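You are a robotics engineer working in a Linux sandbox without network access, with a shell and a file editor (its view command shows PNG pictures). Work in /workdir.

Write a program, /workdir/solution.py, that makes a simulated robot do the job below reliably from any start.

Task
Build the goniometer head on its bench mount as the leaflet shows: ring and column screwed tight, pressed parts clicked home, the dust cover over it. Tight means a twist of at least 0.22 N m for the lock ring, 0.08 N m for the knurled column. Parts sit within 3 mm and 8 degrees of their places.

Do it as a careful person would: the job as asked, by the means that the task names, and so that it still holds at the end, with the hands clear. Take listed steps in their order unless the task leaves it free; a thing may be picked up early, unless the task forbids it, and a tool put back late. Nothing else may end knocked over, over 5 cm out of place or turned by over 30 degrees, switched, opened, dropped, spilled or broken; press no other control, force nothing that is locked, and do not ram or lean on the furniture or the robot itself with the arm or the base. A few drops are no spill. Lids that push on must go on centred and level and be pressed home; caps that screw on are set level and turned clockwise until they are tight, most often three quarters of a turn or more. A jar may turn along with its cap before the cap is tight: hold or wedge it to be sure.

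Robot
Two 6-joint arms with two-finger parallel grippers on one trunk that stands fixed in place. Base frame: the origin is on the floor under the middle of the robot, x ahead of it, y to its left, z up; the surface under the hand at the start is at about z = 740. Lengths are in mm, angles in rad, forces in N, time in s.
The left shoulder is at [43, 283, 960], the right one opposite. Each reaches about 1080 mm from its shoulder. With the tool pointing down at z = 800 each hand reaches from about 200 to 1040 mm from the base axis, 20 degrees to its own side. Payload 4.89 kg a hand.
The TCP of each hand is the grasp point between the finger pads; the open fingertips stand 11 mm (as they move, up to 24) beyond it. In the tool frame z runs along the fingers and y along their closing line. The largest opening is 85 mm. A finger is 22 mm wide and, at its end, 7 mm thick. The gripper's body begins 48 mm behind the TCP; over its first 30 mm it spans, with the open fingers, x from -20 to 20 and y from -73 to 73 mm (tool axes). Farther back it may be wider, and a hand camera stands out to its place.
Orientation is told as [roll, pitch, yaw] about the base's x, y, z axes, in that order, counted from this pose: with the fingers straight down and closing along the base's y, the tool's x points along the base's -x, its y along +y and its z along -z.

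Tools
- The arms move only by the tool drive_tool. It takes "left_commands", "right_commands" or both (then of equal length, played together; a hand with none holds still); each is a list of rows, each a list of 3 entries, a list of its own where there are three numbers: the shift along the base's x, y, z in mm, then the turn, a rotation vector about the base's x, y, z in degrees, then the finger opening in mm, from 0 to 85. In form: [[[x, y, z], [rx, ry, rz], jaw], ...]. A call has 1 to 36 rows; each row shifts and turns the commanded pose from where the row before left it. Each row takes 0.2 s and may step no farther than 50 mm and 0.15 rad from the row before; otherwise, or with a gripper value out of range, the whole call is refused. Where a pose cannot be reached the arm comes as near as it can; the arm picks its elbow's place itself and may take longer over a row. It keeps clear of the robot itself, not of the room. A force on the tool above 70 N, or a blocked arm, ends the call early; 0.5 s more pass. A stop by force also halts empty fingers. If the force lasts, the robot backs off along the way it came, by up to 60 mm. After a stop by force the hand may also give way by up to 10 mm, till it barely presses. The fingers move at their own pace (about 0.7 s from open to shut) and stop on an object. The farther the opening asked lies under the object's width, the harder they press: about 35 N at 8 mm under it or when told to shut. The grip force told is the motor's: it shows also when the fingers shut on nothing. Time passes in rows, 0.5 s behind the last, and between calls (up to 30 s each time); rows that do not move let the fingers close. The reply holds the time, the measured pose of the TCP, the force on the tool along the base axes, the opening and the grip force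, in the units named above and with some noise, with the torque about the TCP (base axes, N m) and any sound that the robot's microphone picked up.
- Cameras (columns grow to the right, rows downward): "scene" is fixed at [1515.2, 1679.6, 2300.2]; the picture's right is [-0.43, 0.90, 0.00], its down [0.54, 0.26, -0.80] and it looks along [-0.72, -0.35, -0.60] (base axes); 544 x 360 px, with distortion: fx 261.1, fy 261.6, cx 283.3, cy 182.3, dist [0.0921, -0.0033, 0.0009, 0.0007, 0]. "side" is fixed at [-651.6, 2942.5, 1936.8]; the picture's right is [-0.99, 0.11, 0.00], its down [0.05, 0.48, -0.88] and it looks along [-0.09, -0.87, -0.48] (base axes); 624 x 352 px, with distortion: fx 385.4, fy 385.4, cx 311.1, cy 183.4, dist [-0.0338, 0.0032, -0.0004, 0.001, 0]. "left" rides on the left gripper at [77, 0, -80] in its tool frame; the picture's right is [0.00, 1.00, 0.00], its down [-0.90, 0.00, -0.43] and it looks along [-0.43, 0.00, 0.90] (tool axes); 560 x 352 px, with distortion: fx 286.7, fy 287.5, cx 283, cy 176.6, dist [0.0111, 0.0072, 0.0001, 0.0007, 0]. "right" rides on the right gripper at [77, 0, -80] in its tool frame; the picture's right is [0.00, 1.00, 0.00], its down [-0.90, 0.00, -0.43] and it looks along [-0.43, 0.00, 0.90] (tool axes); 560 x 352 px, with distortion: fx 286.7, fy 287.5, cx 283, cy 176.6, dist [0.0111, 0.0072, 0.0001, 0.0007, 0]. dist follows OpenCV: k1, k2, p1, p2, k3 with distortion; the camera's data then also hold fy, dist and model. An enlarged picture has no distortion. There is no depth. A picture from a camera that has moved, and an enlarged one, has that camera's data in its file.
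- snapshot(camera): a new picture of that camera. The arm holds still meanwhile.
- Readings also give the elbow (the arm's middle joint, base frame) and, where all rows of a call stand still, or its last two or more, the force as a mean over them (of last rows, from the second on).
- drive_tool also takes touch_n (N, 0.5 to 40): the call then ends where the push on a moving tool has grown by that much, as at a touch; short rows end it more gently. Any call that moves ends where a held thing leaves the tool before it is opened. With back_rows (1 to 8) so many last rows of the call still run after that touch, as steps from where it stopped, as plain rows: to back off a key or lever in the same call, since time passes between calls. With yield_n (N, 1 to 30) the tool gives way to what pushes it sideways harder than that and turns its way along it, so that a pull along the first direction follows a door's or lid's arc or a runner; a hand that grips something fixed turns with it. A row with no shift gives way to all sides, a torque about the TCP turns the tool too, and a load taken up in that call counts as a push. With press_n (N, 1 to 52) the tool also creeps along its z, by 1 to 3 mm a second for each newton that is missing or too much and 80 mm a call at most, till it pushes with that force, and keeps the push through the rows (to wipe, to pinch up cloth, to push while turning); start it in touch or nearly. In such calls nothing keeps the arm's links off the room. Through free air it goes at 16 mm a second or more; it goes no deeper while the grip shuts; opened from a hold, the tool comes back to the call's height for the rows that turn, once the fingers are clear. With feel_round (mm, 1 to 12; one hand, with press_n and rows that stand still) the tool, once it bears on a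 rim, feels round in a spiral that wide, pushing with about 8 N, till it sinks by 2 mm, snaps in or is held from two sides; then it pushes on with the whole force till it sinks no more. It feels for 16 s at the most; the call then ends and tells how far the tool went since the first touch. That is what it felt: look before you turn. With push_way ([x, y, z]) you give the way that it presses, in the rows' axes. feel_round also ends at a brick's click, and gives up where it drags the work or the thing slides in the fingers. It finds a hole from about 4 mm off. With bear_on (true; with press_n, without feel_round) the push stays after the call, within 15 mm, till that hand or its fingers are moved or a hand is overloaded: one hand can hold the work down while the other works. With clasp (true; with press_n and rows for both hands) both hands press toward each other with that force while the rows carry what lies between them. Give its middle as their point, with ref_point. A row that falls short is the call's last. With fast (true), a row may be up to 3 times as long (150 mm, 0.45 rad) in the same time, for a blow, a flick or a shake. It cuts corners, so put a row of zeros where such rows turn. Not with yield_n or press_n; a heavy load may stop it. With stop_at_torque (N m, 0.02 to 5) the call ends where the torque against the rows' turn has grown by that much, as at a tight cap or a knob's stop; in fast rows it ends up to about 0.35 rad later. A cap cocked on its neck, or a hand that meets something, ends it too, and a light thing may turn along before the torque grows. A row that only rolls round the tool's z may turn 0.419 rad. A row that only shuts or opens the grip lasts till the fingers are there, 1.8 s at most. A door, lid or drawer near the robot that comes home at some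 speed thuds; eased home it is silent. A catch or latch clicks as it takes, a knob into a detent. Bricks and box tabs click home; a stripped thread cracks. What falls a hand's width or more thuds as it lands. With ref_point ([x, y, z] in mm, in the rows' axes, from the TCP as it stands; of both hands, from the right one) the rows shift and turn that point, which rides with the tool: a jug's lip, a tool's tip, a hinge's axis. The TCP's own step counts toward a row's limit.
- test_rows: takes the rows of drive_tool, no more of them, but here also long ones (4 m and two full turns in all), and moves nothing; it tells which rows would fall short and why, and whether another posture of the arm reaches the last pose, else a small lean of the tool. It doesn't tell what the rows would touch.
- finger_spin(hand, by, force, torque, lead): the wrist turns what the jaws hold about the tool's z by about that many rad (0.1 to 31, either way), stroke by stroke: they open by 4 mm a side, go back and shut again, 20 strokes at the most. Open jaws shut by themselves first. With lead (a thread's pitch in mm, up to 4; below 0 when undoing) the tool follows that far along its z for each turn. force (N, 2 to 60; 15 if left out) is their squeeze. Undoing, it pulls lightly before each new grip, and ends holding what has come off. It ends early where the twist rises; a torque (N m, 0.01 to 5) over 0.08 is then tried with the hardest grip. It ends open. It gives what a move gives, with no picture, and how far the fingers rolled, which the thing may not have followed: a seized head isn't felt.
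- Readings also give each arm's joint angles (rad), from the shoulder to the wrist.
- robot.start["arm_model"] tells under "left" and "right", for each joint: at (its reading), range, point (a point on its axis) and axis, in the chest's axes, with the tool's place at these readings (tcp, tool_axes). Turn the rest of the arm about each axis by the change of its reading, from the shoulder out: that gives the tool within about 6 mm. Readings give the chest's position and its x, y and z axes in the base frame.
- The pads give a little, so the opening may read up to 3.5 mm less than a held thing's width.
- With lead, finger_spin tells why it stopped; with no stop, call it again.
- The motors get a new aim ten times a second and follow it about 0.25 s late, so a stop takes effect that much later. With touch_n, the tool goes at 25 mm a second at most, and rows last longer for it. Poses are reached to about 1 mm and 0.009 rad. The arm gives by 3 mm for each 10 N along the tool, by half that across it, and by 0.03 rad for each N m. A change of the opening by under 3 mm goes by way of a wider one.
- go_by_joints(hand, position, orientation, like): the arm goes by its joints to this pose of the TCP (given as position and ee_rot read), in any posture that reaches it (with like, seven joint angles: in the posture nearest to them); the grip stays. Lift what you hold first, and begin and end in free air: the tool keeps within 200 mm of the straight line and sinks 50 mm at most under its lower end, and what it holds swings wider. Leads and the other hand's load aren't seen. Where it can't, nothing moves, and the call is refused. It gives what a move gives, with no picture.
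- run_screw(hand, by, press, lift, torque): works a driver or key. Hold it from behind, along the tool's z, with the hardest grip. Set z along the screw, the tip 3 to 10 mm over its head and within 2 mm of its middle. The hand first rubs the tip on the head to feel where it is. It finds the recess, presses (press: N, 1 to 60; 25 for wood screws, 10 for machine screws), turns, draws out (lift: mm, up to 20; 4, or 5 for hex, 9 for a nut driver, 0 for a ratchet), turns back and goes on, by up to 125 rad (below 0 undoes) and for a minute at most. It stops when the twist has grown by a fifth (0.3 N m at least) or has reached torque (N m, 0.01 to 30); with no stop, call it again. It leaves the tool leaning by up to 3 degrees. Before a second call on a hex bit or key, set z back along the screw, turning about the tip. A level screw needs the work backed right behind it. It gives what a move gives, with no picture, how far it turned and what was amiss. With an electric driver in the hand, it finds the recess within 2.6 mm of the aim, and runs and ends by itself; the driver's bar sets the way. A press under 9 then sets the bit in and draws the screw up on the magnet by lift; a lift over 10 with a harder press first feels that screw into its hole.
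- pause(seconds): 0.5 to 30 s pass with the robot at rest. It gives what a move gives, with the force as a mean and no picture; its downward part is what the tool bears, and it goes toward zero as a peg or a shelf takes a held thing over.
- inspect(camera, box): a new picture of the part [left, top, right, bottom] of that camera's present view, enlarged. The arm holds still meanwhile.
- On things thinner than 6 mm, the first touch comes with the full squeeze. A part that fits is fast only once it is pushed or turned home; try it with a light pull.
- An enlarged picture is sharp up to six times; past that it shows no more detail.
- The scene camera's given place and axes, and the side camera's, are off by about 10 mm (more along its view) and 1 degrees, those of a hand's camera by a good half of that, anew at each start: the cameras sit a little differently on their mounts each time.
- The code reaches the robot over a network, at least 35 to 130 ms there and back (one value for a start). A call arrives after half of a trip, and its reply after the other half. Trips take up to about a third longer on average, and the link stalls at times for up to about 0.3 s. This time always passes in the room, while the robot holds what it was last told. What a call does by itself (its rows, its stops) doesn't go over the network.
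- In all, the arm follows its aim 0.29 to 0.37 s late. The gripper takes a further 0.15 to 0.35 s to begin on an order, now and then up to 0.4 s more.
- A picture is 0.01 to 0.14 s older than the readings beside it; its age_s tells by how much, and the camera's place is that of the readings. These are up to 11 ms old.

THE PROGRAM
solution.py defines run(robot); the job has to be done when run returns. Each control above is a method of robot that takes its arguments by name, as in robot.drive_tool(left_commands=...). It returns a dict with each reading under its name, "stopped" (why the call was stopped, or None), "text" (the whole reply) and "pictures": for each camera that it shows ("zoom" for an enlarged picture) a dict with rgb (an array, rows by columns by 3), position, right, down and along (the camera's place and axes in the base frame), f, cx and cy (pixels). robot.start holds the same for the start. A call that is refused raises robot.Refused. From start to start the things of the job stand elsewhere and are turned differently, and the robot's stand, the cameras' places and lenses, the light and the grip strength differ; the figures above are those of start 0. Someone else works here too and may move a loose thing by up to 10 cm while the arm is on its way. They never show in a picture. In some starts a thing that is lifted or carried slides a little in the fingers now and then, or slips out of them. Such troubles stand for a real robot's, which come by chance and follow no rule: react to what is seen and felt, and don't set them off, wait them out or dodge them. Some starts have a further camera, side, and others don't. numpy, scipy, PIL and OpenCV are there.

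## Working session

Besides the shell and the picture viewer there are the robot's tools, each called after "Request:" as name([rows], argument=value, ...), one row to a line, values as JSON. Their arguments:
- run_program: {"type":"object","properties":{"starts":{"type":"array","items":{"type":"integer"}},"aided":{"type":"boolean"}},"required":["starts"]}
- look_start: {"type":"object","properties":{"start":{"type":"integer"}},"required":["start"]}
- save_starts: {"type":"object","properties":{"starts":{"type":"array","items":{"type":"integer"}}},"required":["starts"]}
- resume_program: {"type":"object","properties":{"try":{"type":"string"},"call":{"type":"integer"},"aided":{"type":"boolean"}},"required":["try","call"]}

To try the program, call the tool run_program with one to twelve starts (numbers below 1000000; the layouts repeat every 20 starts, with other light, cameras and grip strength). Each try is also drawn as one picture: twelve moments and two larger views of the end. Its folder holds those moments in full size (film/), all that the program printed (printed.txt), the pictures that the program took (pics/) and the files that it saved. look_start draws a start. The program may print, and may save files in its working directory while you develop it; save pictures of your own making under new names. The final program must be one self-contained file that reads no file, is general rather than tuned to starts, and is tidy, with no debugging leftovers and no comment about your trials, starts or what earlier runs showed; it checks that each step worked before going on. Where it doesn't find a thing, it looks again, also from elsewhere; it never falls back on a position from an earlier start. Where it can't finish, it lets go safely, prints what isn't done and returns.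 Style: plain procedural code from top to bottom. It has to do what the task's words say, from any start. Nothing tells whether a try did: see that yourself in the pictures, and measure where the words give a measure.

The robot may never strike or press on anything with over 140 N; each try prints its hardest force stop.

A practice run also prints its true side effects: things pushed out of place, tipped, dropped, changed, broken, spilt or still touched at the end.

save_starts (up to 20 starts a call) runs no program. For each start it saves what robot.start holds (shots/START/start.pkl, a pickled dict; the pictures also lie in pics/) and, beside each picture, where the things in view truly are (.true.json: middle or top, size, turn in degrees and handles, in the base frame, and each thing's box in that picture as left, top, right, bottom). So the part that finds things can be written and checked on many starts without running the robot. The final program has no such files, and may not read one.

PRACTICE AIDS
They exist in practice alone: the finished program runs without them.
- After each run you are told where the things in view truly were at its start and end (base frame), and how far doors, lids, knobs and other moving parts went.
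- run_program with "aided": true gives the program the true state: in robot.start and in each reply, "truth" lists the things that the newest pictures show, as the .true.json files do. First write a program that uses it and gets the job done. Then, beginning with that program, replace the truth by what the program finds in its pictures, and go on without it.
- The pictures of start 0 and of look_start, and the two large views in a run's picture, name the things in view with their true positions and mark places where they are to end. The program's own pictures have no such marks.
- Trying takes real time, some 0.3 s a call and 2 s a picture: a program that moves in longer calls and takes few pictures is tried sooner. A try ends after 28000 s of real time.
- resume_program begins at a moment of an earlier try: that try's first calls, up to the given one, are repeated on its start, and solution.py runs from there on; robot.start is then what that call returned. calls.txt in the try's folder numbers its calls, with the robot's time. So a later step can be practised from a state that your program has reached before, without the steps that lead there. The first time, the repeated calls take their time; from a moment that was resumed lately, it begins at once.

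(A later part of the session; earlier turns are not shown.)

```bash
cd /workdir; cat src/f_handling.py src/g_assembly.py
```

```text
# ---------------------------------------------------------------- picking up and putting down

# Where a part can be pinched: the turn of the fingers on it (None: any), its width, the middle of the two faces,
# their half length, their lowest and highest z, and the usual height of the fingertips.
GRIPS = dict(
    base=[(None, 26, (0, 0), 0, 6, 23, 8)],
    ring=[(None, 50, (0, 0), 0, 0, 16.5, 4.5)],
    rail=[(90, 30, (0, 0), 20, 0, 7, 1), (0, 50, (0, 5), 15, 0, 7, 1)],
    lower=[(90, 50, (-5, 0), 15, 0, 12, 2.5), (0, 30, (-5, 0), 25, 0, 12, 2.5)],
    upper=[(0, 30, (0, 0), 15, 0, 12, 2.5), (90, 30, (0, 0), 15, 5, 12, 2.5)],
    pin=[(None, 12, (0, 0), 0, 6.7, 29.2, 19.5)],
    column=[(None, 21.6, (0, 0), 0, 13, 23.2, 14)],
    cup=[(None, 18, (0, 0), 0, 0.5, 13.5, 2)],
    sample=[(None, 12, (0, 0), 0, 0.7, 11, 4)],
    cover=[(None, 20, (0, 0), 0, 141, 159, 146)],
)
SHIFTS = np.arange(-21.0, 22)
IN_FINGERS = (2, 1, 2, 0.005, 0.2, 0.005)   # a fit's slack, in the tool frame, for a part between the pads


def depth_limits(tool, boxes, cloud):
    """For each shift along the tool's x, how far the tool must stay back along its z (below zero) to touch nothing."""
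    x, y, z = put(inv(tool), cloud[:, :3]).T
    berth, limits = cloud[:, 3], np.zeros(len(SHIFTS))
    for x0, x1, y0, y1, z0, z1 in boxes:
        k = (y > y0 - berth) & (y < y1 + berth) & (z < z1 + berth) & (z > z0 - 45) & (x > x0 - 30) & (x < x1 + 30)
        hit = np.abs(x[k] - SHIFTS[:, None] - (x0 + x1) / 2) < (x1 - x0) / 2 + berth[k]
        limits = np.minimum(limits, np.where(hit, z[k] - z1 - berth[k], 0).min(1, initial=0))
    corners = (put(tool, corners_of(boxes)) + SHIFTS[:, None, None, None] * tool[:3, 0]).reshape(-1, 3)
    gaps = (corners[:, 2] - ground(corners)).reshape(len(SHIFTS), -1, 8).min(2) - np.where(np.arange(len(boxes)) < 4, 1.2, 8)
    return np.minimum(limits, gaps.min(1) / -tool[2, 2])


def holds(kind, T):
    """The ways to hold a part from above: tool pose in the part's frame, width, face points in the tool frame, lean."""
    level = math.degrees(math.atan2(T[2, 1], T[2, 0]))
    for turn, width, (x, y), half, low, high, tips in GRIPS[kind]:
        faces = np.array([(s, 0, z) for s in np.arange(-half, half + 1, 2) for z in np.arange(low + 0.25, high, 0.5)])
        for yaw in level + np.arange(0, 360, 15) if turn is None else (turn, turn + 180):
            for lean in range(-180, 180, 15):
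                tool = frame(z=tips + 7) @ pitched(lean) @ DOWN @ frame(z=7 - fingertip(width))
                grip = frame(x, y, 0, yaw) @ tool
                if (T @ grip)[2, 2] < -0.45 and abs((T @ grip)[2, 1]) < 0.52:
                    yield grip, width, put(inv(tool), faces), lean


def firmness(faces, width, depths):
    """For each shift, how much of a part's faces lies well between the pads; 1 is plenty."""
    between = (np.abs(faces[:, 0] - SHIFTS[:, None]) < 9.8) & (faces[:, 2] - depths[:, None] < fingertip(width) - 1.2)
    return np.minimum(between.sum(1) / (16 if len(faces) < 50 else 90), 1)


def plan(name, goals, berths=1.0):
    """The best hold that is free at the part and along one of the goals, each a cost and poses that end at it.

    Returns hand, grip, width, opening and goal, or None.
    """
    kind, T = kind_of(name), loose[name]
    cloud, own = obstacles(name) * [1, 1, 1, berths], put(T, skin(SHAPES[kind]))
    here, there = (cloud[norm(cloud[:, :3] - P[:3, 3], axis=1) < 330] for P in (T, goals[0][1][-1]))
    options, known = [], {}
    for (grip, width, faces, lean), (cost, poses) in itertools.product(holds(kind, T), goals):
        if (poses[-1] @ grip)[2, 2] < -0.33:
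            cost += 0.3 * abs(lean) + sum(tilt_of(P) ** 2 / 150 + 0.02 * abs(yaw_of(P)) for P in (T @ grip @ DOWN, poses[-1] @ grip @ DOWN))
            options += [(cost - 0.05 * SIDE[hand] * T[1, 3] - gap, hand, gap, grip, width, faces, poses) for hand in SIDE for gap in (12, 6)]
    least, chosen = 999, None
    for cost, hand, gap, grip, width, faces, poses in sorted(options, key=lambda option: option[0]):
        if cost > least:
            break
        start, end = [(w, *(P @ grip).round(1).ravel()) for w, P in ((width + gap, T), (width, poses[-1]))]
        if start not in known:
            wider = own[np.abs(put(inv(T @ grip), own)[:, 1]) > width / 2 + 0.5]
            known[start] = depth_limits(T @ grip, hand_boxes(width + gap, width), np.vstack([here, np.c_[wider, np.full(len(wider), 1.5)]]))
        if firmness(faces, width, known[start]).max() < 0.4:
            continue
        if end not in known:
            known[end] = np.min([depth_limits(P @ grip, hand_boxes(width + 7, width), there) for P in poses], axis=0)
        depths = np.minimum(known[start], known[end])
        firm = firmness(faces, width, depths)
        costs = cost + 40 * (1 - firm) + 0.3 * np.abs(SHIFTS) + 9999 * (firm < 0.4)
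        if costs.min() < least:
            grip = grip @ frame(SHIFTS[costs.argmin()], 0, depths[costs.argmin()])
            for tool in (T @ grip, poses[-1] @ grip, at_least(T @ grip, 950), frame(z=60) @ poses[-1] @ grip):
                key = (hand, *tool[:3, :3].round(1).ravel(), *(tool[:3, 3] // 25))
                if key not in known:
                    known[key] = arm_fits(hand, tool, cloud)
                if not known[key]:
                    break
            else:
                least, chosen = costs.min(), (hand, grip, width, width + gap, poses[-1])
    return chosen


def free_spot(name):
    """A flat place in easy reach, as far as can be from everything else."""
    mount, cloud, radius = built["mount"], obstacles(name)[::4], 45 if name == "cover" else SHAPES[kind_of(name)]["radius"] + 8
    low, tall = (cloud[cloud[:, 2] > BOARD_Z + height, :2] for height in (0.5, 60))
    best, spot = -math.inf, None
    for x, y in itertools.product(np.arange(400, mount[0, 3] + 120, 20), np.arange(-340, 341, 20)):
        point = np.array([x, y, 0.0])
        heights = ground(point + ring_of(12) * radius)
        if np.ptp(heights) == 0 and heights[0] <= BOARD_Z:
            worth = min(norm(low - (x, y), axis=1).min(), radius + 45) - 0.04 * norm(loose[name][:2, 3] - (x, y))
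            if name == "cover":
                worth += 0.5 * min(norm(mount[:2, 3] - (x, y)), 230)
            else:
                worth += 0.2 * norm(tall - (x, y), axis=1).min(initial=250) - 0.06 * abs(y) - 0.06 * abs(x - 540)
            if worth > best:
                best, spot = worth, frame(x, y, heights[0])
    return spot


def load_view(hand):
    """An enlarged picture of the held part, with the camera placed in the tool frame."""
    tool = pose_of(hand)
    view = look_at(hand, put(tool @ held["pose"], SHAPES[kind_of(held["name"])]["points"]), 6)
    return dict(view, T=inv(tool) @ view["T"], blockers=[(hulls, inv(tool) @ B) for hulls, B in view["blockers"]])


def check_load(hand):
    """Looks whether the held part has slid in the fingers, and takes note of how it sits now."""
    shape, view, before = SHAPES[kind_of(held["name"])], load_view(hand), held["looks"]
    middle, down = put(before, shape["middle"]), -pose_of(hand)[2, :3]
    slid = [frame(*(down * far)) @ turned([0, pitch, 0], middle) @ before for far in (-5, 0, 5, 10) for pitch in (-0.2, 0, 0.2)]
    tries = [fit(shape, T, [view], IN_FINGERS) for T in [before] + [T for _, T in locate(shape, slid, view, 9, 0.3)[:3]]]
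    looks, match = max(tries, key=lambda f: f[1] + 0.04 * (f is tries[0]))
    moved = np.abs(project(view, put(looks, shape["points"])) - project(view, put(before, shape["points"]))).mean()
    if match > 0.3 and moved * norm(middle - view["T"][:3, 3]) / view["f"] > 0.15:
        held.update(pose=looks @ inv(before) @ held["pose"], looks=looks)


def withdraw(hand, opening):
    """Opens the fingers and backs off."""
    held.clear()
    set_jaw(hand, min(opening, 85))
    move(hand, aim[hand] @ frame(z=-24), step=6)


def pick(name, hand, grip, width, opening):
    """Grips a part and lifts it. False, with the hand empty, if it lies another way round than it seemed."""
    kind, planned = kind_of(name), loose[name]
    shape, slack = SHAPES[kind], (20, 20, 0.3, 0.03, 0.03, 0.1) if kind == "cover" else RESTING
    make_way_for(hand)
    travel(hand, planned @ grip @ frame(z=-40), opening)
    view = look_at(hand, put(planned, shape["points"]), 10)
    T, match = max((likeliest(kind, T, [view], slack) for T in (planned, locate(shape, [planned], view, 7, 0.4)[0][1])),
                   key=lambda f: f[1])
    if match < (0.2 if kind == "cover" else 0.36):
        raise Setback("it is not where it was")
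    loose[name] = T
    if norm(rotation_of(inv(planned) @ T)) > 0.3:
        return False

    tool = T @ grip
    move(hand, tool @ frame(z=-14), step=15, rest=2)
    home_in(hand, tool @ frame(z=-14), (0, 0, 20), 0.5)
    if not move(hand, aim[hand] @ frame(z=14), step=4, rest=2, touch_n=4):
        if put(inv(tool), pose_of(hand)[:3, 3])[2] < -3:
            raise Setback("the fingers met something")
        move(hand, aim[hand] @ frame(z=-0.7), rest=2)
    set_jaw(hand, 0)
    if not -4 < now[hand + "_opening"] - width < 2.5:
        false_leads.extend([middle_of(name, T)] * (now[hand + "_opening"] < 3))
        withdraw(hand, opening)
        raise Setback("the fingers did not close on it")

    x, _, z = put(inv(pose_of(hand)), tool[:3, 3])
    held.update(name=name, hand=hand, width=width, pose=frame(x, 0, z) @ inv(grip), origin=T)
    view = load_view(hand)
    pose, match = likeliest(kind, held["pose"], [view], (2, 1, 0.01, 0.005, 0.03, 0.005))
    if match > 0.3:
        if norm(rotation_of(inv(held["pose"]) @ pose)) > 0.35:
            loose[name] = pose_of(hand) @ pose
            withdraw(hand, opening)
            return False
        held["pose"] = pose
    held["looks"] = fit(shape, held["pose"], [view], IN_FINGERS)[0]
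    del loose[name]
    shift(hand, 24 * UP, step=6)
    return True


def put_down(hand, goal):
    """Sets the held part down gently in this pose and lets go of it."""
    name = held["name"]
    travel(hand, frame(z=22) @ goal @ inv(held["pose"]))
    check_load(hand)
    move(hand, frame(z=6) @ goal @ inv(held["pose"]), step=8, rest=1)
    shift(hand, -9 * UP, step=1.5, rest=2, touch_n=2.5)
    relax(hand)
    loose[name] = pose_of(hand) @ held["pose"]
    withdraw(hand, held["width"] + 7)


def set_aside(name):
    """Moves a part to a free place, upright if that can be done, else on its side. False if it can't be gripped."""
    spot = free_spot(name)
    ways = resting_ways(kind_of(name))
    if kind_of(name) in ROUND:
        ways = [ways[0]] + [turned(np.radians(spin) * lying[:3, 2], lying[:3, 3]) @ lying for lying in ways[1:2] for spin in range(0, 360, 15)]
    goals = [(0 if way is ways[0] else 80 - 60 * way[2, 2], [spot @ frame(yaw=yaw) @ way]) for way in ways for yaw in range(0, 360, 45)]
    chosen = plan(name, goals) or plan(name, goals, 0.4)
    if chosen and pick(name, *chosen[:4]):
        put_down(chosen[0], chosen[4])
    return chosen is not None


# ---------------------------------------------------------------- building the head

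# For each part: what it sits on, its pose there, and two heights above that seat: where it first meets the head,
# and where it stops unless it is screwed in. Last, the force (N) to press it with.
SEATS = dict(
    base=("mount", frame(z=32), 6, 0, 6), ring=("mount", frame(z=26), 18, 4, 5), rail=("base", frame(z=24), 6, 0, 18),
    lower=("rail", frame(z=7), 0, 0, 0), pin1=("rail", frame(0, 21.5, 1), 5, 0, 14),
    upper=("lower", frame(z=12), 0, 0, 0), pin2=("lower", frame(-21.5, 0, 6), 5, 0, 14),
    column=("upper", frame(z=12), 8, 4.5, 5), cup=("column", frame(z=24), 6, 0, 14),
    sample=("cup", frame(z=10), 4, 0, 3), cover=("mount", frame(z=12), 132, 0, 3),
)
CLICKING = ("rail", "pin1", "pin2", "cup")
RUNS = dict(lower=np.array([0, -1.0, 0]), upper=np.array([1.0, 0, 0]))   # the way that each slide is pushed on
RUN_IN = 33
TWISTS = dict(ring=(0.22, 0.35), column=(0.08, 0.16))   # N m: what is asked for, and what is aimed at
THREAD = 4 * 2 * np.pi


def seat_of(name):
    return built[SEATS[name][0]] @ SEATS[name][1]


def seat_goals(name):
    """The poses in which a part counts as fitted, each with the way that leads to it."""
    turn = 180 if name == "upper" else 15 if kind_of(name) in ROUND and name != "base" else 360
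    before = [frame(*(-RUNS[name] * far)) for far in (RUN_IN, RUN_IN / 2)] if name in RUNS else []
    return [(0, [seat_of(name) @ T @ frame(yaw=yaw) for T in before + [frame(z=SEATS[name][3])]]) for yaw in range(0, 360, turn)]


def head_top():
    return max(put(T, SHAPES[kind_of(name)]["points"])[:, 2].max() for name, T in built.items())


def screened(view, hand, name):
    """The view with the fitted parts and the load counted as things that hide the named one."""
    blockers = [(SHAPES[kind_of(other)]["hulls"], T) for other, T in built.items() if other != name]
    if held:
        blockers.append((SHAPES[kind_of(held["name"])]["hulls"], pose_of(hand) @ held["pose"]))
    gradients(view)
    return dict(view, blockers=view["blockers"] + blockers)


def measure_head(hand):
    """Looks where the mount and the parts on it stand now, since the mount can slide. Returns the picture."""
    mount, shape = built["mount"], SHAPES["mount"]
    view = look_at(hand, put(mount, [*(ring_of(8) * 50 + 12 * UP), (head_top() + 15 - BOARD_Z) * UP]), 8)
    seen = screened(view, hand, "mount")
    T, match = fit(shape, mount, [seen], (20, 20, 0.005, 1e-4, 1e-4, 0.1))
    for _, start in locate(shape, [mount @ frame(yaw=yaw) for yaw in range(-20, 21, 5)], seen, 25)[:2] if match < 0.5 else ():
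        T, match = max((T, match), fit(shape, start, [seen], (20, 20, 0.005, 1e-4, 1e-4, 0.1)), key=lambda f: f[1])
    for name in list(built):
        if name in ("base", "rail", "lower", "upper", "column", "cup"):
            slack = (0.3, 0.3, 0.002, 1e-4, 1e-4, 1e-4 if name in ("column", "cup") else 0.02)
            T, match = fit(SHAPES[name], built[name], [screened(view, hand, name)], slack, (1.5, 1, 0.6, 0.4, 0.4))
        elif name != "mount":
            continue
        if match > 0.3:
            change = T @ inv(built[name])
            for other in list(built)[list(built).index(name):]:
                built[other] = change @ built[other]
    return view


def hover(name, hand, spin):
    """Holds a part above and behind its seat, and measures both. Returns the pose in which it is to end."""
    goal = seat_of(name) @ spin
    tool = frame(z=max(head_top() + 12 - goal[2, 3], 25)) @ goal @ inv(held["pose"])
    away = (goal[:3, 3] - (tool @ CAMERA)[:3, 3]) * [1, 1, 0]
    tool = frame(*(away / norm(away) * (15 + np.abs(SHAPES[kind_of(name)]["points"][:, :2]).max()))) @ tool
    travel(hand, cleared(hand, tool, 6))
    check_load(hand)
    measure_head(hand)
    return seat_of(name) @ spin


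def bring(hand, pose, within=0.3, **options):
    """Takes the held part across to above a pose, then down to it, and sets its foot exactly."""
    tool = pose @ inv(held["pose"])
    move(hand, at_least(tool, aim[hand][2, 3]), step=15, rest=1)
    if move(hand, tool, step=8, rest=2, **options):
        home_in(hand, tool, held["pose"][:3, 3], within)


def short_of(hand, goal):
    """Where the held part's foot is, counted from the goal."""
    return put(pose_of(hand) @ held["pose"], (0, 0, 0)) - goal[:3, 3]


def insert(name, hand, spin):
    """Lowers a part onto its peg, thread or recess and presses it home. True once it is there."""
    _, _, entry, rest, push = SEATS[name]
    for attempt in range(4):
        goal, snaps = hover(name, hand, spin), now["snaps"]
        if kind_of(name) == "pin":
            away = (goal[:3, 3] - built[SEATS[name][0]][:3, 3]) * [1, 1, 0]
            bring(hand, frame(*(0.9 * away / norm(away) + 15 * UP)) @ goal, 0.5)
            shift(hand, -7 * UP, step=2, touch_n=3)
        bring(hand, frame(z=entry + 3 - rest) @ goal)
        shift(hand, -(short_of(hand, goal)[2] + 1.2) * UP, step=5 if name == "cover" else 2, rest=2, touch_n=3)
        slack = 3.5 if name == "cover" else 1.3
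        if now["snaps"] == snaps and (name in CLICKING or short_of(hand, goal)[2] > slack):
            feel = dict(feel_round=2.5) if attempt > 0 and short_of(hand, goal)[2] > slack else {}
            drive(hand, [], 8, press_n=max(push, 9) if feel else push, push_way=[0, 0, -1], **feel)
        if name in ("base", "rail") and now["snaps"] == snaps and 1.3 < short_of(hand, goal)[2] < 4.8:
            for degrees in (6, -12, 18, -24):
                wiggle = turned(np.radians(degrees) * UP, goal[:3, 3]) @ aim[hand]
                drive(hand, way(hand, aim[hand], wiggle, 1, 0.02), press_n=push, push_way=[0, 0, -1], stop_at_torque=0.12)
                if short_of(hand, goal)[2] < 1.3:
                    break
        relax(hand)
        if now["snaps"] > snaps:
            return True
        check_load(hand)
        if short_of(hand, goal)[2] < (0.8 if name in CLICKING else slack):
            return True
        shift(hand, (entry + 6 - rest - short_of(hand, goal)[2]) * UP, step=4)
    return False


def slide_on(name, hand, spin):
    """Sets a slide down in front of its dovetail and pushes it along to the wall. True once it is there."""
    for attempt in range(3):
        goal = hover(name, hand, spin)
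        run = seat_of(name)[:3, :3] @ RUNS[name]
        start = frame(*(-RUN_IN * run)) @ goal
        bring(hand, frame(z=3) @ start)
        shift(hand, -(short_of(hand, goal)[2] + 1.5 * attempt) * UP, step=1, rest=2, touch_n=3)
        relax(hand)
        for left in (22, 14, 7, 2.5, 1, 0, -1, -2, -3):
            shift(hand, (-short_of(hand, goal) @ run - left) * run, step=3, rest=3)
            push = -force_on(hand) @ run
            if push > (4.5 if short_of(hand, goal) @ run > -1.3 else 7):
                break
            relax(hand, across=run)
        relax(hand)
        if short_of(hand, goal) @ run > -1.3:
            return True
        shift(hand, -(short_of(hand, start) @ run + 1) * run, step=3)
    return False


def where_on_head(name, hand):
    """Looks at a part that has been let go on the head. Returns its offset from its seat, or None if it isn't there."""
    held_at = seat_of(name)[:3, 3] + 12 * UP
    turn = yaw_of(aim[hand] @ DOWN) if tilt_of(aim[hand] @ DOWN) < 20 else 0
    top = max(head_top(), held_at[2] + SHAPES[kind_of(name)]["points"][:, 2].max() - 12)
    travel(hand, cleared(hand, frame(*held_at[:2], top + 45, turn) @ frame(-10) @ DOWN, 6), 85, lowest=830)
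    view = screened(measure_head(hand), hand, name)
    shape, seat = SHAPES[kind_of(name)], seat_of(name)
    if name in RUNS:
        starts, slack = [frame(*(-far * RUNS[name])) for far in range(0, RUN_IN + 3, 3)], (1, 1, 0.005, 1e-4, 1e-4, 0.02)
    else:
        starts, slack = [frame(z=z) for z in (0, 2, 4, 6, 8)], (0.01, 0.01, 2, 1e-4, 1e-4, 0.02)
    T, match = max((fit(shape, seat @ start, [view], slack, (1.5, 1, 0.6, 0.5)) for start in starts), key=lambda f: f[1])
    return put(inv(seat), T[:3, 3]) if match > 0.3 else None


def nudge_home(name, hand, offset):
    """Pushes a slide, or presses a part that clicks, the rest of its way with the shut fingers."""
    T = seat_of(name) @ frame(*offset)
    top = SHAPES[kind_of(name)]["points"][:, 2].max() if name != "rail" else 12
    if name in RUNS:
        tool = T @ frame(*(-27 * RUNS[name] + 4 * UP), 90 * (name == "upper")) @ DOWN @ frame(z=-fingertip(0))
    else:
        tool = T @ frame(z=top + 4) @ DOWN @ frame(z=-fingertip(0))
    travel(hand, frame(z=20) @ tool, 0, lowest=830)
    move(hand, tool, step=5, rest=2, touch_n=4)
    if name in RUNS:
        run = T[:3, :3] @ RUNS[name]
        shift(hand, (5 - offset @ RUNS[name]) * run, step=2, rest=2, touch_n=6)
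        shift(hand, -3 * run)
    else:
        shift(hand, -6 * UP, step=2, touch_n=3)
        drive(hand, [], 8, press_n=24, push_way=[0, 0, -1])
    shift(hand, 25 * UP, step=6)


def roll(hand, angle, step, lead=0.0, **options):
    """Turns the tool clockwise (rad) about its axis. Returns how far it went, and whether nothing stopped it."""
    before, count = now[hand + "_joint angles"][6], math.ceil(abs(angle) / step)
    poses = [aim[hand] @ frame(0, 0, lead * part / (2 * np.pi), math.degrees(part)) for part in np.linspace(0, angle, count + 1)[1:]]
    free = drive(hand, poses, **options)
    return SIDE[hand] * (before - now[hand + "_joint angles"][6]), free


def twist_on(hand):
    readings = [now[hand + "_moment"][2]]
    for _ in range(3):
        ask("pause", seconds=0.5)
        readings.append(now[hand + "_moment"][2])
    return np.mean(readings)


def screw_tight(name, hand):
    """Turns the ring or the column down its thread, stroke by stroke, until it takes the twist that is asked for."""
    (least, wanted), (_, width, _, _, _, _, tips), seat = TWISTS[name], GRIPS[name][0], seat_of(name)
    stop = 0.4 * wanted + 0.04
    tool = frame(*seat[:2, 3], seat[2, 3] + SEATS[name][3] + tips + fingertip(width), yaw_of(aim[hand] @ DOWN)) @ DOWN
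    travel(hand, frame(z=30) @ tool, width + 10, rest=0, lowest=830)
    move(hand, tool, step=5, rest=2, touch_n=4)
    home_in(hand, tool)
    done = 0.0
    while done < 2 * THREAD:
        set_jaw(hand, width + 8)
        roll(hand, SIDE[hand] * now[hand + "_joint angles"][6] - 2.88, 0.41)
        tool = frame(*tool[:2, 3], tool[2, 3] - min(done, THREAD) / (2 * np.pi), yaw_of(aim[hand] @ DOWN)) @ DOWN @ frame()
        move(hand, tool, rest=2)
        tool = frame(z=min(done, THREAD) / (2 * np.pi)) @ tool
        set_jaw(hand, 0)
        if abs(now[hand + "_opening"] - width) > 4:
            raise Setback("the fingers did not close on it")
        room = 5.7
        while room > 0.5:
            quick = done < THREAD - 3.5
            angle, free = roll(hand, min(room, THREAD - 3 - done) if quick else room, 0.41 if quick else 0.05, 1, stop_at_torque=stop)
            done, room = done + angle, room - angle
            twists = []
            while not free and room > 0.1 and len(twists) < 14 and (len(twists) < 7 or max(twists[-3:]) > 0.5 * least):
                angle, _ = roll(hand, 0.05, 0.05)
                done, room = done + angle, room - angle
                twists.append(twist_on(hand))
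                if twists[-1] > wanted or sorted([0, 0] + twists)[-3] > 1.2 * least and twists[-1] < max(twists[:-2], default=0):
                    roll(hand, -0.01, 0.05)
                    withdraw(hand, width + 10)
                    return True
            if quick and free:
                break
    withdraw(hand, width + 10)
    return False


def fit_on(name):
    """Finds a part, carries it to the head and makes it fast there. True once that is seen to be so."""
    sure, hand = False, None
    for attempt in range(9):
        try:
            if not sure:
                find(name)
            sure, hand = False, None
            chosen = plan(name, seat_goals(name))
            if chosen is None:
                if not set_aside(name):
                    neighbour = min(set(loose) - {name}, key=lambda other: gap_between(other, name), default=None)
                    if neighbour is None:
                        return False
                    find(neighbour)
                    set_aside(neighbour)
                continue
            if not pick(name, *chosen[:4]):
                sure = True
                continue
            hand, spin = chosen[0], inv(seat_of(name)) @ chosen[4]
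            if not (slide_on if name in RUNS else insert)(name, hand, spin):
                raise Setback("it would not go home")
            withdraw(hand, held["width"] + 7)
        except Setback as why:
            print(f"{name}: {why}")
            back_off()
        if hand and name not in loose and make_fast(name, hand):
            built[name] = seat_of(name)
            return True
    return False


def gap_between(name, other):
    return norm(loose[name][:2, 3] - loose[other][:2, 3]) - min(SHAPES[kind_of(name)]["radius"], 100)


def make_fast(name, hand):
    """Checks a part that has been let go on the head, and finishes what is left: pushing, pressing or screwing."""
    for attempt in range(3):
        offset = where_on_head(name, hand)
        if offset is None:
            return False
        if name in TWISTS:
            if screw_tight(name, hand):
                return True
        elif (-offset @ RUNS[name] < 0.9) if name in RUNS else offset[2] < (5 if name == "cover" else 2.2):
            return True
        elif name in RUNS or name in CLICKING:
            nudge_home(name, hand, offset)
    return False


def back_off():
    """After a setback: puts back what is still held, and lifts the hands clear."""
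    for hand in SIDE:
        try:
            if held.get("hand") == hand:
                shift(hand, 15 * UP, step=5)
                put_down(hand, held["origin"])
        except Setback:
            pass
        if aim[hand][2, 3] < 950:
            withdraw(hand, now[hand + "_opening"] + 8)
            move(hand, at_least(aim[hand], 950))


def run(robot):
    now.update(robot.start, robot=robot, lenses=robot.start["pictures"], snaps=0, surveys=1)
    for hand in SIDE:
        aim[hand], jaw[hand], seating[hand] = pose_of(hand), 85, np.eye(4)
    try:
        if get_bearings():
            for name in ORDER:
                if not fit_on(name):
                    break
    except (Setback, LookupError, robot.Refused) as why:
        print(f"Stopped: {why!r}")
        back_off()
    for hand in SIDE:
        move(hand, at_least(aim[hand], 1040))
    missing = [name for name in ORDER if name not in built]
    print("Not done: " + ", ".join(missing) if missing else "The head is built and covered.")
```

```bash
cd /workdir; cat src/b_vision.py src/c_finding.py
```

```text
# ---------------------------------------------------------------- pictures

def view_of(picture, tool, offset, opening):
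    """A picture with its camera's pose, and the fingers that may hide things in it."""
    boxes = corners_of(hand_boxes(opening, opening)[:5])
    boxes[4][:, 2] = boxes[4][:, 2].clip(-45, None)
    return dict(rgb=picture["rgb"], f=picture["f"], centre=np.array([picture["cx"], picture["cy"]]) - 0.5,
                T=tool @ CAMERA @ offset, fingers=[(b, tool) for b in boxes],
                blockers=[([np.unique(ConvexHull(b).equations, axis=0) for b in boxes], tool)])


def project(view, points):
    q = put(inv(view["T"]), points)
    return view["centre"] + view["f"] * q[..., :2] / np.maximum(q[..., 2:], 1)


def on_plane(view, pixels, z):
    """Where the rays of these pixels meet the level plane at height z."""
    flat = (np.asarray(pixels, float) - view["centre"]) / view["f"]
    rays = np.concatenate([flat, np.ones_like(flat[..., :1])], -1) @ view["T"][:3, :3].T
    eye = view["T"][:3, 3]
    return eye + rays * (z - eye[2]) / rays[..., 2:]


def inside(view, pixels, margin=3):
    height, width = view["rgb"].shape[:2]
    return (pixels > margin).all(-1) & (pixels < (width - 1 - margin, height - 1 - margin)).all(-1)


def gradients(view):
    """Colour gradients as a share of the brightness round about."""
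    if "gradients" not in view:
        smooth = cv2.GaussianBlur(view["rgb"].astype(np.float32), (0, 0), 0.8)
        level = 8 * (cv2.GaussianBlur(smooth, (0, 0), 6) + 20)
        view["gradients"] = cv2.Sobel(smooth, -1, 1, 0) / level, cv2.Sobel(smooth, -1, 0, 1) / level
    return view["gradients"]


def hidden(hulls, points, eye):
    covered = np.zeros(len(points), bool)
    for planes in hulls:
        start = points @ planes[:, :3].T + planes[:, 3] + 0.03
        slope = (eye - points) @ planes[:, :3].T
        t = -start / np.where(np.abs(slope) < 1e-9, 1e-9, slope)
        covered |= np.where(slope < 0, t, 0).max(1).clip(0) < np.where(slope >= 0, t, 1).min(1)
    return covered


def visible_edges(shape, T, view, most=900):
    """Edge points that the view shows, each with the normal of the plane through edge and eye."""
    eye = put(inv(T), view["T"][:3, 3])
    edges = shape["edges"]
    sight = eye - edges[:, :3]
    rows = [edges[(edges[:, 6:9] * sight).sum(1) * (edges[:, 9:] * sight).sum(1) <= 0]]
    for at, r0, z0, r1, z1 in shape["cones"]:
        e = eye - at
        c = (r0 + (r1 - r0) / (z1 - z0) * (e[2] - z0)) / max(norm(e[:2]), 1e-6)
        if abs(c) < 0.9 and z1 - z0 > 1.7:
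            for a in math.atan2(e[1], e[0]) + np.array([-1, 1]) * math.acos(c):
                out = np.array([math.cos(a), math.sin(a), 0])
                rows.append(straight_edge(at + out * r0 + [0, 0, z0], at + out * r1 + [0, 0, z1], shape["step"]))
    rows = np.vstack(rows)
    rows = rows[::1 + len(rows) // most]
    rows = rows[~hidden(shape["hulls"], rows[:, :3], eye)]
    normals = np.cross(rows[:, 3:6], rows[:, :3] - eye)
    size = norm(normals, axis=1)
    points = put(T, rows[:, :3])
    keep = size > 0.25 * norm(rows[:, :3] - eye, axis=1)
    for hulls, B in view["blockers"]:
        keep &= ~hidden(hulls, put(inv(B), points), put(inv(B), view["T"][:3, 3]))
    return points[keep], normals[keep] / size[keep, None] @ T[:3, :3].T


def measure(shape, T, view, reach):
    """Per edge point: place, normal, offset (mm) of the picture's nearest edge, and its strength."""
    points, normals = visible_edges(shape, T, view)
    pixels = project(view, points)
    keep = inside(view, pixels)
    if keep.sum() < 5:
        return np.zeros((0, 3)), np.zeros((0, 3)), np.zeros(0), np.zeros(0)
    points, normals, pixels = points[keep], normals[keep], pixels[keep]
    across = (normals @ view["T"][:3, :3])[:, :2]
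    mm = put(inv(view["T"]), points)[:, 2] / view["f"] * norm(across, axis=1)
    across /= norm(across, axis=1)[:, None]
    along = across[:, ::-1] * [-1, 1]
    span = max(1.5, reach / np.median(mm))
    steps = np.arange(-math.ceil(span) - 1, math.ceil(span) + 2)
    gx, gy = 0, 0
    for aside in (-2, 0, 2):
        at = (pixels[:, None] + steps[:, None] * across[:, None] + aside * along[:, None]).astype(np.float32)
        gx, gy = (g + cv2.remap(image, at, None, cv2.INTER_LINEAR) / 3 for g, image in zip((gx, gy), gradients(view)))
    first, second = (norm(gx * d[:, None, :1] + gy * d[:, None, 1:], axis=2) for d in (across, along))
    s = np.maximum(first - second, 0)
    peaks = (s[:, 1:-1] >= s[:, :-2]) & (s[:, 1:-1] > s[:, 2:])
    worth = np.sqrt(s[:, 1:-1]) * peaks * np.exp(-0.5 * (steps[1:-1] / (0.8 * span)) ** 2)
    best = worth.argmax(1) + 1
    low, top, high = (s[np.arange(len(s)), best + k] for k in (-1, 0, 1))
    offsets = steps[best] + np.clip(0.5 * (low - high) / np.minimum(low - 2 * top + high, -1e-9), -0.5, 0.5)
    return points, normals, offsets * mm, np.minimum(top / 0.03, 1) * (worth.max(1) > 0)


def robust_step(J, errors, strengths, scale, slack, gone):
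    """Least squares that shrugs off outliers and keeps each unknown within its slack."""
    stiffness = (0.3 / np.asarray(slack, float)) ** 2
    x = np.zeros(J.shape[1])
    for width in (0.6, 0.4, 0.3, 0.3, 0.3):
        w = strengths / (1 + ((errors - J @ x) / (scale * width)) ** 2)
        x = np.linalg.solve(J.T @ (J * w[:, None]) + np.diag(stiffness), J.T @ (w * errors) - stiffness * gone)
    return x, strengths * np.exp(-0.5 * ((errors - J @ x) / (0.5 * scale)) ** 2)


def fit(shape, T, views, slack, reaches=(2.5, 1.5, 1.0, 0.6, 0.4, 0.4)):
    """Pulls a pose onto the pictures' edges. Returns it with the share of edges that match."""
    start = T
    for reach in reaches:
        points, normals, errors, strengths = map(np.concatenate, zip(*[measure(shape, T, v, reach) for v in views]))
        if len(points) < 12:
            return T, 0.0
        middle = put(T, shape["middle"])
        gone = np.r_[middle - put(start, shape["middle"]), rotation_of(T @ inv(start))]
        J = np.c_[normals, np.cross(points - middle, normals)]
        x, match = robust_step(J, errors, strengths, reach, slack, gone)
        T = frame(*x[:3]) @ turned(x[3:], middle) @ T
    return T, float(match.mean())


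def support(shape, T, views):
    """The edge points that the pictures bear out, less a toll for each one that they don't."""
    _, _, errors, strengths = map(np.concatenate, zip(*[measure(shape, T, view, 0.5) for view in views]))
    return (strengths * np.exp(-0.5 * (errors / 0.25) ** 2) - 0.35).sum()


def edge_maps(view, zoom):
    """Edge strength for 12 directions, on a copy of the picture scaled by zoom."""
    if zoom not in view:
        gx, gy = gradients(dict(rgb=cv2.resize(view["rgb"], None, fx=zoom, fy=zoom, interpolation=cv2.INTER_AREA)))
        maps = []
        for c, s, _ in ring_of(24)[:12].astype(np.float32):
            edge = np.maximum(norm(gx * c + gy * s, axis=2) - 1.5 * norm(gy * c - gx * s, axis=2) - 0.004, 0)
            edge /= edge + 0.03
            maps.append(cv2.GaussianBlur(edge, (0, 0), 0.8) - 0.7 * cv2.GaussianBlur(edge, (0, 0), 5))
        view[zoom] = np.pad(maps, ((0, 0), (PAD, PAD), (PAD, PAD)))
    return view[zoom]


def locate(shape, poses, view, radius, grain=0.6):
    """Slides each pose sideways to where its edges match best. Returns (match, pose), best first."""
    depth = put(inv(view["T"]) @ poses[0], shape["middle"])[2]
    zoom = min(1.0, 1.5 ** round(math.log(max(depth, 60) / view["f"] / grain, 1.5)))
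    maps = edge_maps(view, zoom)
    r = min(int(radius * view["f"] * zoom / max(depth, 60)) + 1, PAD // 2)
    found = []
    for T in poses:
        points, normals = visible_edges(shape, T, view, 400)
        across = normals @ view["T"][:3, :3]
        bins = np.round(np.arctan2(across[:, 1], across[:, 0]) * 12 / np.pi).astype(int) % 12
        pixels = np.round((project(view, points) + 0.5) * zoom - 0.5).astype(int) + PAD
        total = np.zeros((2 * r + 1, 2 * r + 1), np.float32)
        for (u, v), k in zip(pixels.tolist(), bins):
            if r <= u < maps.shape[2] - r and r <= v < maps.shape[1] - r:
                total += maps[k, v - r:v + r + 1, u - r:u + r + 1]
        v, u = np.unravel_index(total.argmax(), total.shape)
        middle = put(T, shape["middle"])
        there = on_plane(view, project(view, middle) + np.array([u - r, v - r]) / zoom, middle[2])
        found.append((total[v, u] / max(len(points), 30), frame(*(there - middle)) @ T))
    return sorted(found, key=lambda f: -f[0])


def calibrate(views, mount):
    """How a hand's camera sits on its gripper, from views of the mount. Also gives the mount's pose."""
    shape, offset, own = SHAPES["mount"], np.eye(4), []
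    for view in views:
        sight = put(mount, shape["middle"]) - view["T"][:3, 3]
        depths = [frame(*(sight * k / norm(sight))) @ mount for k in range(-24, 25, 4)]
        tries = [fit(shape, T, [view], (20, 20, 20, 0.002, 0.002, 0.1)) for _, T in locate(shape, depths, view, 22)[:2]]
        own.append(max(tries, key=lambda f: f[1])[0])
    for scale in (30, 3, 1.5, 0.8, 0.5, 0.4, 0.4):
        rows = []
        for view, T in zip(views, own):
            T = T if scale > 1 else mount
            points, normals, errors, strengths = measure(shape, T, view, min(scale, 0.8))
            shared = put(mount @ inv(T), points)
            R, eye = view["T"][:3, :3], view["T"][:3, 3]
            rows.append(np.c_[-normals @ R, -np.cross(shared - eye, normals) @ R, normals[:, :2],
                              np.cross(shared - mount[:3, 3], normals)[:, 2],
                              errors + ((points - shared) * normals).sum(1), strengths])
        rows = np.vstack(rows)
        x, match = robust_step(rows[:, :9], rows[:, 9], rows[:, 10], scale, (5, 5, 5, 0.01, 0.01, 0.01, 50, 50, 0.5),
                               np.r_[offset[:3, 3], rotation_of(offset), 0, 0, 0])
        change = frame(*x[:3]) @ turned(x[3:6])
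        own = [view["T"] @ change @ inv(view["T"]) @ T for view, T in zip(views, own)]
        for view in views:
            view["T"] = view["T"] @ change
        offset, mount = offset @ change, frame(*x[6:8]) @ mount @ frame(yaw=math.degrees(x[8]))
    return offset, mount, float(match.mean())


# ---------------------------------------------------------------- what is where

scenery = {}   # board, leaflet
built = {}     # the mount and what is fitted to it
loose = {}     # parts that lie about
RESTING = (20, 20, 0.005, 5e-4, 5e-4, 1)   # a fit's slack for a part that can only shift and turn on its support


def kind_of(name):
    return name.rstrip("12")


def ground(points):
    """Height of the table, the board and its fittings, or the mount, under these points."""
    heights = np.full(len(points), TABLE_Z)
    if "board" in scenery:
        local = put(inv(scenery["board"]), points)[:, :2]
        x, y = local.T
        for low, high in SHAPES["board"]["bounds"]:
            heights[(x > low[0]) & (x < high[0]) & (y > low[1]) & (y < high[1])] = BOARD_Z + high[2]
        distance = norm(points[:, :2] - built["mount"][:2, 3], axis=1)
        heights[distance < 55] = BOARD_Z + 12
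        heights[distance < 35] = BOARD_Z + 20
    return heights


def settled(shape, T, rounds=3):
    """The pose in which a part comes to rest near this one."""
    for _ in range(rounds):
        points, middle = put(T, shape["points"][::2]), put(T, shape["middle"])
        lifts = np.c_[points[:, :2] - middle[:2], ground(points) - points[:, 2]]
        faces = ConvexHull(np.vstack([lifts, [0, 0, -999]])).equations
        faces = faces[faces[:, 2] > 0.05]
        a, b, c, d = faces[np.argmax(faces[:, 3] / faces[:, 2])]
        T = frame(z=-d / c) @ turned(onto([0, 0, 1], [a, b, c]), middle) @ T
    return T


def resting_ways(kind):
    """The orientations in which a part can lie on a flat surface, upright first."""
    shape = SHAPES[kind]
    if "ways" not in shape:
        starts = [pitched(a) for a in (0, 90, 166)]
        if kind not in ROUND:
            starts += [pitched(90) @ frame(yaw=a) for a in (90, 180, 270)]
        shape["ways"] = []
        for T in starts:
            T = settled(shape, T, 6)
            T[:3, 3] -= put(T, shape["middle"]) * [1, 1, 0] + [0, 0, TABLE_Z]
            shape["ways"].append(T)
    return shape["ways"]


def near_step(shape, T):
    return np.ptp(ground(put(T, shape["middle"]) + ring_of(16) * (shape["radius"] + 3))) > 0


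def tipped(shape, T, shifts):
    """The different poses in which a part could rest here if the steps lay a little aside."""
    poses = [settled(shape, T)]
    for shift in np.vstack([ring_of(4) * length for length in shifts]) if near_step(shape, T) else ():
        pose = frame(*-shift) @ settled(shape, frame(*shift) @ T)
        if all(norm(rotation_of(pose @ inv(other))) > 0.015 * max(shifts) for other in poses):
            poses.append(pose)
    return poses


def guesses(kind, view, pixel, upright):
    """Poses in which a part of this kind would show at that pixel."""
    shape, poses = SHAPES[kind], []
    if kind == "mount":
        return [frame(*on_plane(view, pixel, BOARD_Z + 12)[:2], BOARD_Z)]
    if kind == "cover" and upright:
        knob = on_plane(view, pixel, BOARD_Z + 155)
        return [turned(0.16 * a, knob) @ frame(*knob[:2], BOARD_Z - 3) for a in [np.zeros(3), *ring_of(8)]]
    for way in resting_ways(kind)[:1] if upright else resting_ways(kind)[1:]:
        spot = on_plane(view, pixel, BOARD_Z + put(way, shape["middle"])[2])
        symmetric = kind in ROUND and abs(way[2, 2]) > 0.99
        for yaw in range(0, 1 if symmetric else 180 if kind == "upper" and upright else 360, 12):
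            T = frame(*spot[:2], ground(spot[None])[0], yaw) @ way
            if near_step(shape, T):
                poses += tipped(shape, T, (2, 4, 6, 9) if symmetric else (7,))
                if symmetric:
                    poses += [frame(z=3) @ turned(0.5 * a, put(T, shape["middle"])) @ T for a in ring_of(4)]
            poses.append(T)
    return poses


def colours(view):
    if "colours" not in view:
        smooth = cv2.GaussianBlur(view["rgb"].astype(np.float32) / 255, (0, 0), 1.2)
        hue, strength, light = cv2.split(cv2.cvtColor(smooth, cv2.COLOR_RGB2HSV))
        window = np.ones((int(42 * view["f"] / max(view["T"][2, 3] - BOARD_Z, 120)) | 1,) * 2, np.uint8)
        shade = light / (cv2.morphologyEx(cv2.blur(light, (7, 7)), cv2.MORPH_CLOSE, window) + 1e-3)
        view["colours"] = dict(
            gold=(hue > 30) & (hue < 52) & (strength > 0.42), orange=(hue > 15) & (hue < 32) & (strength > 0.65),
            red=((hue < 15) | (hue > 345)) & (strength > 0.45), blue=(hue > 205) & (hue < 240) & (strength > 0.42),
            dark=(shade < 0.58) & (strength < 0.4), black=(light < 0.55 * np.median(light)) & (strength < 0.4),
            grey=(shade > 0.4) & (strength < 0.36), bright=(strength > 0.42) & (light > 0.15))
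    return view["colours"]


def silhouette(view, pieces):
    """The pixels covered by (corners, pose) pieces."""
    mask = np.zeros(view["rgb"].shape[:2], np.uint8)
    for corners, T in pieces:
        if put(inv(view["T"]) @ T, corners)[:, 2].min() > 30:
            cv2.fillConvexPoly(mask, cv2.convexHull(project(view, put(T, corners)).astype(np.int32)), 1)
    return mask


def likeness(kind, T, view):
    """How well a part explains its patch of the picture: its colour inside and not around, and all edges there."""
    shape = SHAPES[kind]
    per_mm = view["f"] / max(put(inv(view["T"]) @ T, shape["middle"])[2], 60)
    body = silhouette(view, [(corners, T) for corners in shape["corners"][-1 if kind == "cover" else 0:]])
    if body.sum() < 20:
        return 0.0
    x, y, width, height = cv2.boundingRect(body)
    edge = int(6 * per_mm)
    patch = np.s_[max(y - edge, 0):y + height + edge, max(x - edge, 0):x + width + edge]
    gap = cv2.distanceTransform(1 - body[patch], cv2.DIST_L2, 3) / per_mm
    paint = colours(view)[COLOUR[kind]][patch]
    worth = min(1.0, paint[gap == 0].mean() / 0.6)
    if COLOUR[kind] != "grey":
        worth *= np.clip(1.2 - 1.3 * paint[(gap > 2) & (gap < 5)].sum() / max(((gap > 2) & (gap < 5)).sum(), 1), 0.1, 1)
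    drawn = np.ones_like(body)
    pixels = project(view, visible_edges(shape, T, view, 9999)[0])
    worth *= inside(view, project(view, put(T, shape["points"]))).mean() ** 3
    drawn[tuple(np.round(pixels[inside(view, pixels)]).astype(int).T[::-1])] = 0
    near = cv2.distanceTransform(drawn[patch], cv2.DIST_L2, 3) < 1 + 0.7 * shape["step"] * per_mm
    strong = (norm(np.dstack([g[patch] for g in gradients(view)]), axis=2) - 0.03).clip(0, 0.08) * (gap < 3)
    return worth * (strong * near).sum() / max(strong.sum(), 1e-6)


def spots(kind, view):
    """Places, not explained by known things, round which this kind of part may lie: (worth, pixel, point)."""
    height = BOARD_Z + (155 if kind == "cover" else 12)
    per_mm = view["f"] / max(view["T"][2, 3] - height, 100)
    disc = cv2.getStructuringElement(cv2.MORPH_ELLIPSE, (2 * int(3 * per_mm) + 1,) * 2)
    colour, known = COLOUR[kind], list(view["fingers"])
    if kind not in ("mount", "cover"):
        for name, T in {**scenery, **built, **loose}.items():
            if colour in ("grey", "dark") or name == "leaflet":
                known += [(c, T) for c in SHAPES[kind_of(name)]["corners"][int(name in ("board", "cover")):]]
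    taken = silhouette(view, known)
    if colour == "grey":
        rim = silhouette(view, [(SHAPES["board"]["corners"][0], scenery["board"])])
        taken |= colours(view)["bright"] | cv2.morphologyEx(rim, cv2.MORPH_GRADIENT, disc[::2, ::2])
        edges = (norm(np.dstack(gradients(view)), axis=2) - 0.025).clip(0, 0.05) * (1 - cv2.dilate(taken, disc))
        worth = cv2.GaussianBlur(edges * 50, (0, 0), 12 * per_mm)
    else:
        mask = cv2.morphologyEx((1 - taken) & colours(view)[colour], cv2.MORPH_OPEN, disc)
        sigma = per_mm * dict(mount=30, ring=17, cover=8).get(kind, 0.45 * SHAPES[kind]["radius"])
        worth = cv2.GaussianBlur(mask.astype(np.float32), (0, 0), sigma)
    window = np.ones((int(20 * per_mm) | 1,) * 2, np.uint8)
    peaks = ((worth >= cv2.dilate(worth, window)) & (worth > 0.15)).astype(np.uint8)
    pixels = cv2.connectedComponentsWithStats(cv2.dilate(peaks, disc))[3][1:]
    return [(worth[int(v), int(u)], np.array([u, v]), on_plane(view, (u, v), height)) for u, v in pixels]


def may_lie_at(point, kind):
    if kind == "mount":
        return True
    x, y, _ = put(inv(scenery["leaflet"]), point) if "leaflet" in scenery else (-99, 0, 0)
    return norm(point[:2] - built["mount"][:2, 3]) > 30 and (x < (40 if kind == "cover" else 8) or abs(y) > 215)


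def refined(kind, T, views):
    """Fits a guess of a loose part. Returns how well it matches, and the pose."""
    shape = SHAPES[kind]
    if kind == "mount":
        around = project(views[0], put(T, ring_of(360) * -46.5 + [0, 0, 12])).astype(np.float32)
        light = cv2.remap(views[0]["rgb"], around[None], None, cv2.INTER_LINEAR)[0].sum(1)
        label = np.argmax(np.convolve(np.tile(light, 3), np.ones(37), "same")[360:720])
        T, match = fit(shape, T @ frame(yaw=label), views, (20, 20, 8, 0.002, 0.002, 1))
    elif kind == "cover":
        T, match = fit(shape, T, views, (20, 20, 1, 0.1, 0.1, 0.1), (8, 5, 3, 2, 1.2, 1.2))
    else:
        T, match = fit(shape, T, views, (20, 20, 0.1, 0.02, 0.02, 1), (3, 2, 1.2))
        T, match = max((fit(shape, pose, views, RESTING, (1.5, 1.0, 0.6, 0.6)) for pose in tipped(shape, T, (1, 2.5))),
                       key=lambda f: f[1] - 0.03 * put(f[0], shape["middle"])[2])
    return match * np.mean([likeness(kind, T, view) for view in views]), T


def notched(T, view):
    """Above zero where the upper slide's groove shows in its ends, below zero where it shows in its sides."""
    T, total = fit(SHAPES["upper"], T, [view], (3, 3, 0.005, 5e-4, 5e-4, 0.01))[0], 0.0
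    patch = np.array(list(itertools.product([15], (-2, 0, 2), (1.2, 2.2, 3.2))))
    for quarter in range(4):
        face = T @ frame(yaw=90 * quarter)
        sight = put(inv(face), view["T"][:3, 3]) - [15, 0, 0]
        pixels = project(view, put(face, [patch + [0, y, 0] for y in (0, -11, 11)])).astype(np.float32)
        if sight[0] > 0.15 * norm(sight) and inside(view, pixels).all():
            shades = cv2.remap(view["rgb"], pixels, None, cv2.INTER_LINEAR).mean(1) + 10
            hues = shades / shades.sum(1, keepdims=True)
            contrast = norm(hues[1:] - hues[0], axis=1).min() + 0.2 * abs(np.log(shades[1:].sum(1) / shades[0].sum())).min()
            total += (-1) ** quarter * sight[0] / norm(sight) * (min(contrast, 0.14) - 0.06)
    return total


def likeliest(kind, T, views, slack):
    """Fits a pose and settles which way round the part lies, among the ways that look almost the same."""
    shape, poses = SHAPES[kind], [T]
    if kind in ("ring", "pin", "cup"):
        lying = abs(T[2, 2]) < 0.5
        across = np.cross([0, 0, 1], T[:3, 2]) if lying else T[:3, 0]
        middle = [0, 0, 18 if kind == "pin" and lying else shape["points"][:, 2].max() / 2]
        poses.append(turned(np.pi * across / norm(across), put(T, middle)) @ T)
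    tries = [fit(shape, pose, views, slack, (1.5, 1.0, 0.6, 0.4, 0.4)) for pose in poses]
    T, match = max(tries, key=lambda f: support(shape, f[0], views) + 4 * (f is tries[0]))
    if kind == "upper" and sum(notched(T, view) for view in views) < -0.007:
        T = T @ frame(yaw=90)
    return T, match


def keyed(T, views):
    """The base's pose, turned to where the views show its key."""
    for turns in (range(0, 360, 3), np.arange(-4, 4.1, 0.5)):
        T = max((T @ frame(yaw=yaw) for yaw in turns), key=lambda pose: support(KEY, pose, views))
    return T


def sightings(kind, views, upright, near=None, together=False):
    """What looks like this kind of part, as (match, kind, pose). With together, all views count at once."""
    places = [(worth, pixel, view) for view in views[:1 if together else None] for worth, pixel, point in spots(kind, view)
              if may_lie_at(point, kind) and (near is None or norm(point[:2] - near[:2]) < 45)]
    shape, found = SHAPES[kind], []
    for _, pixel, view in sorted(places, key=lambda place: -place[0])[:6 if COLOUR[kind] == "grey" else 12]:
        rough = locate(shape, guesses(kind, view, pixel, upright), view, min(0.8 * shape["radius"], 24))
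        for worth, T in rough[:4]:
            if worth > max(0.1, 0.75 * rough[0][0]):
                match, T = refined(kind, T, views if together else [view])
                found.append((match * (1 if upright else 0.85), kind, T))
    return found


def stitched(tiles):
    """One view from four enlarged pictures taken from the same place, evened out in brightness."""
    images = []
    for i, tile in enumerate(tiles):
        height, width = tile["rgb"].shape[:2]
        shift = tiles[0]["centre"] - tile["centre"] - (i % 2 * width, i // 2 * height)
        images.append(cv2.warpAffine(tile["rgb"].astype(np.float32) + 1, np.c_[np.eye(2), shift], (width, height),
                                     borderMode=cv2.BORDER_REPLICATE))
    rows = [np.hstack([a, b * np.median(a[:, -3] / b[:, 2], axis=0)]) for a, b in (images[:2], images[2:])]
    whole = np.vstack([rows[0], rows[1] * np.median(rows[0][-3] / rows[1][2], axis=0)])
    return dict(tiles[0], rgb=whole.clip(0, 255).astype(np.uint8))


def find_scenery(views):
    mount = built["mount"]
    scenery["board"] = fit(SHAPES["board"], mount, views, (20, 20, 0.01, 1e-4, 1e-4, 0.1), (6, 4, 2.5, 1.5, 1))[0]
    shape, most = SHAPES["leaflet"], 40
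    for view in views:
        poses = [mount @ frame(x, y, TABLE_Z - BOARD_Z, yaw) for x in (180, 210, 240) for y in range(-150, 151, 30)
                 for yaw in (-2, 0, 2)]
        poses = [T for T in poses if inside(view, project(view, put(T, shape["points"]))).sum() > 40]
        for _, T in locate(shape, poses, view, 17, 1.2)[:12] if poses else ():
            T, match = fit(shape, T, views, (20, 20, 0.01, 1e-4, 1e-4, 0.1), (4, 2.5, 1.5, 1.2))
            matched = match ** 2 * sum(len(measure(shape, T, v, 1)[0]) for v in views)
            if matched > most and put(inv(mount), T[:3, 3])[0] > 162:
                scenery["leaflet"], most = T, matched
    return most
```

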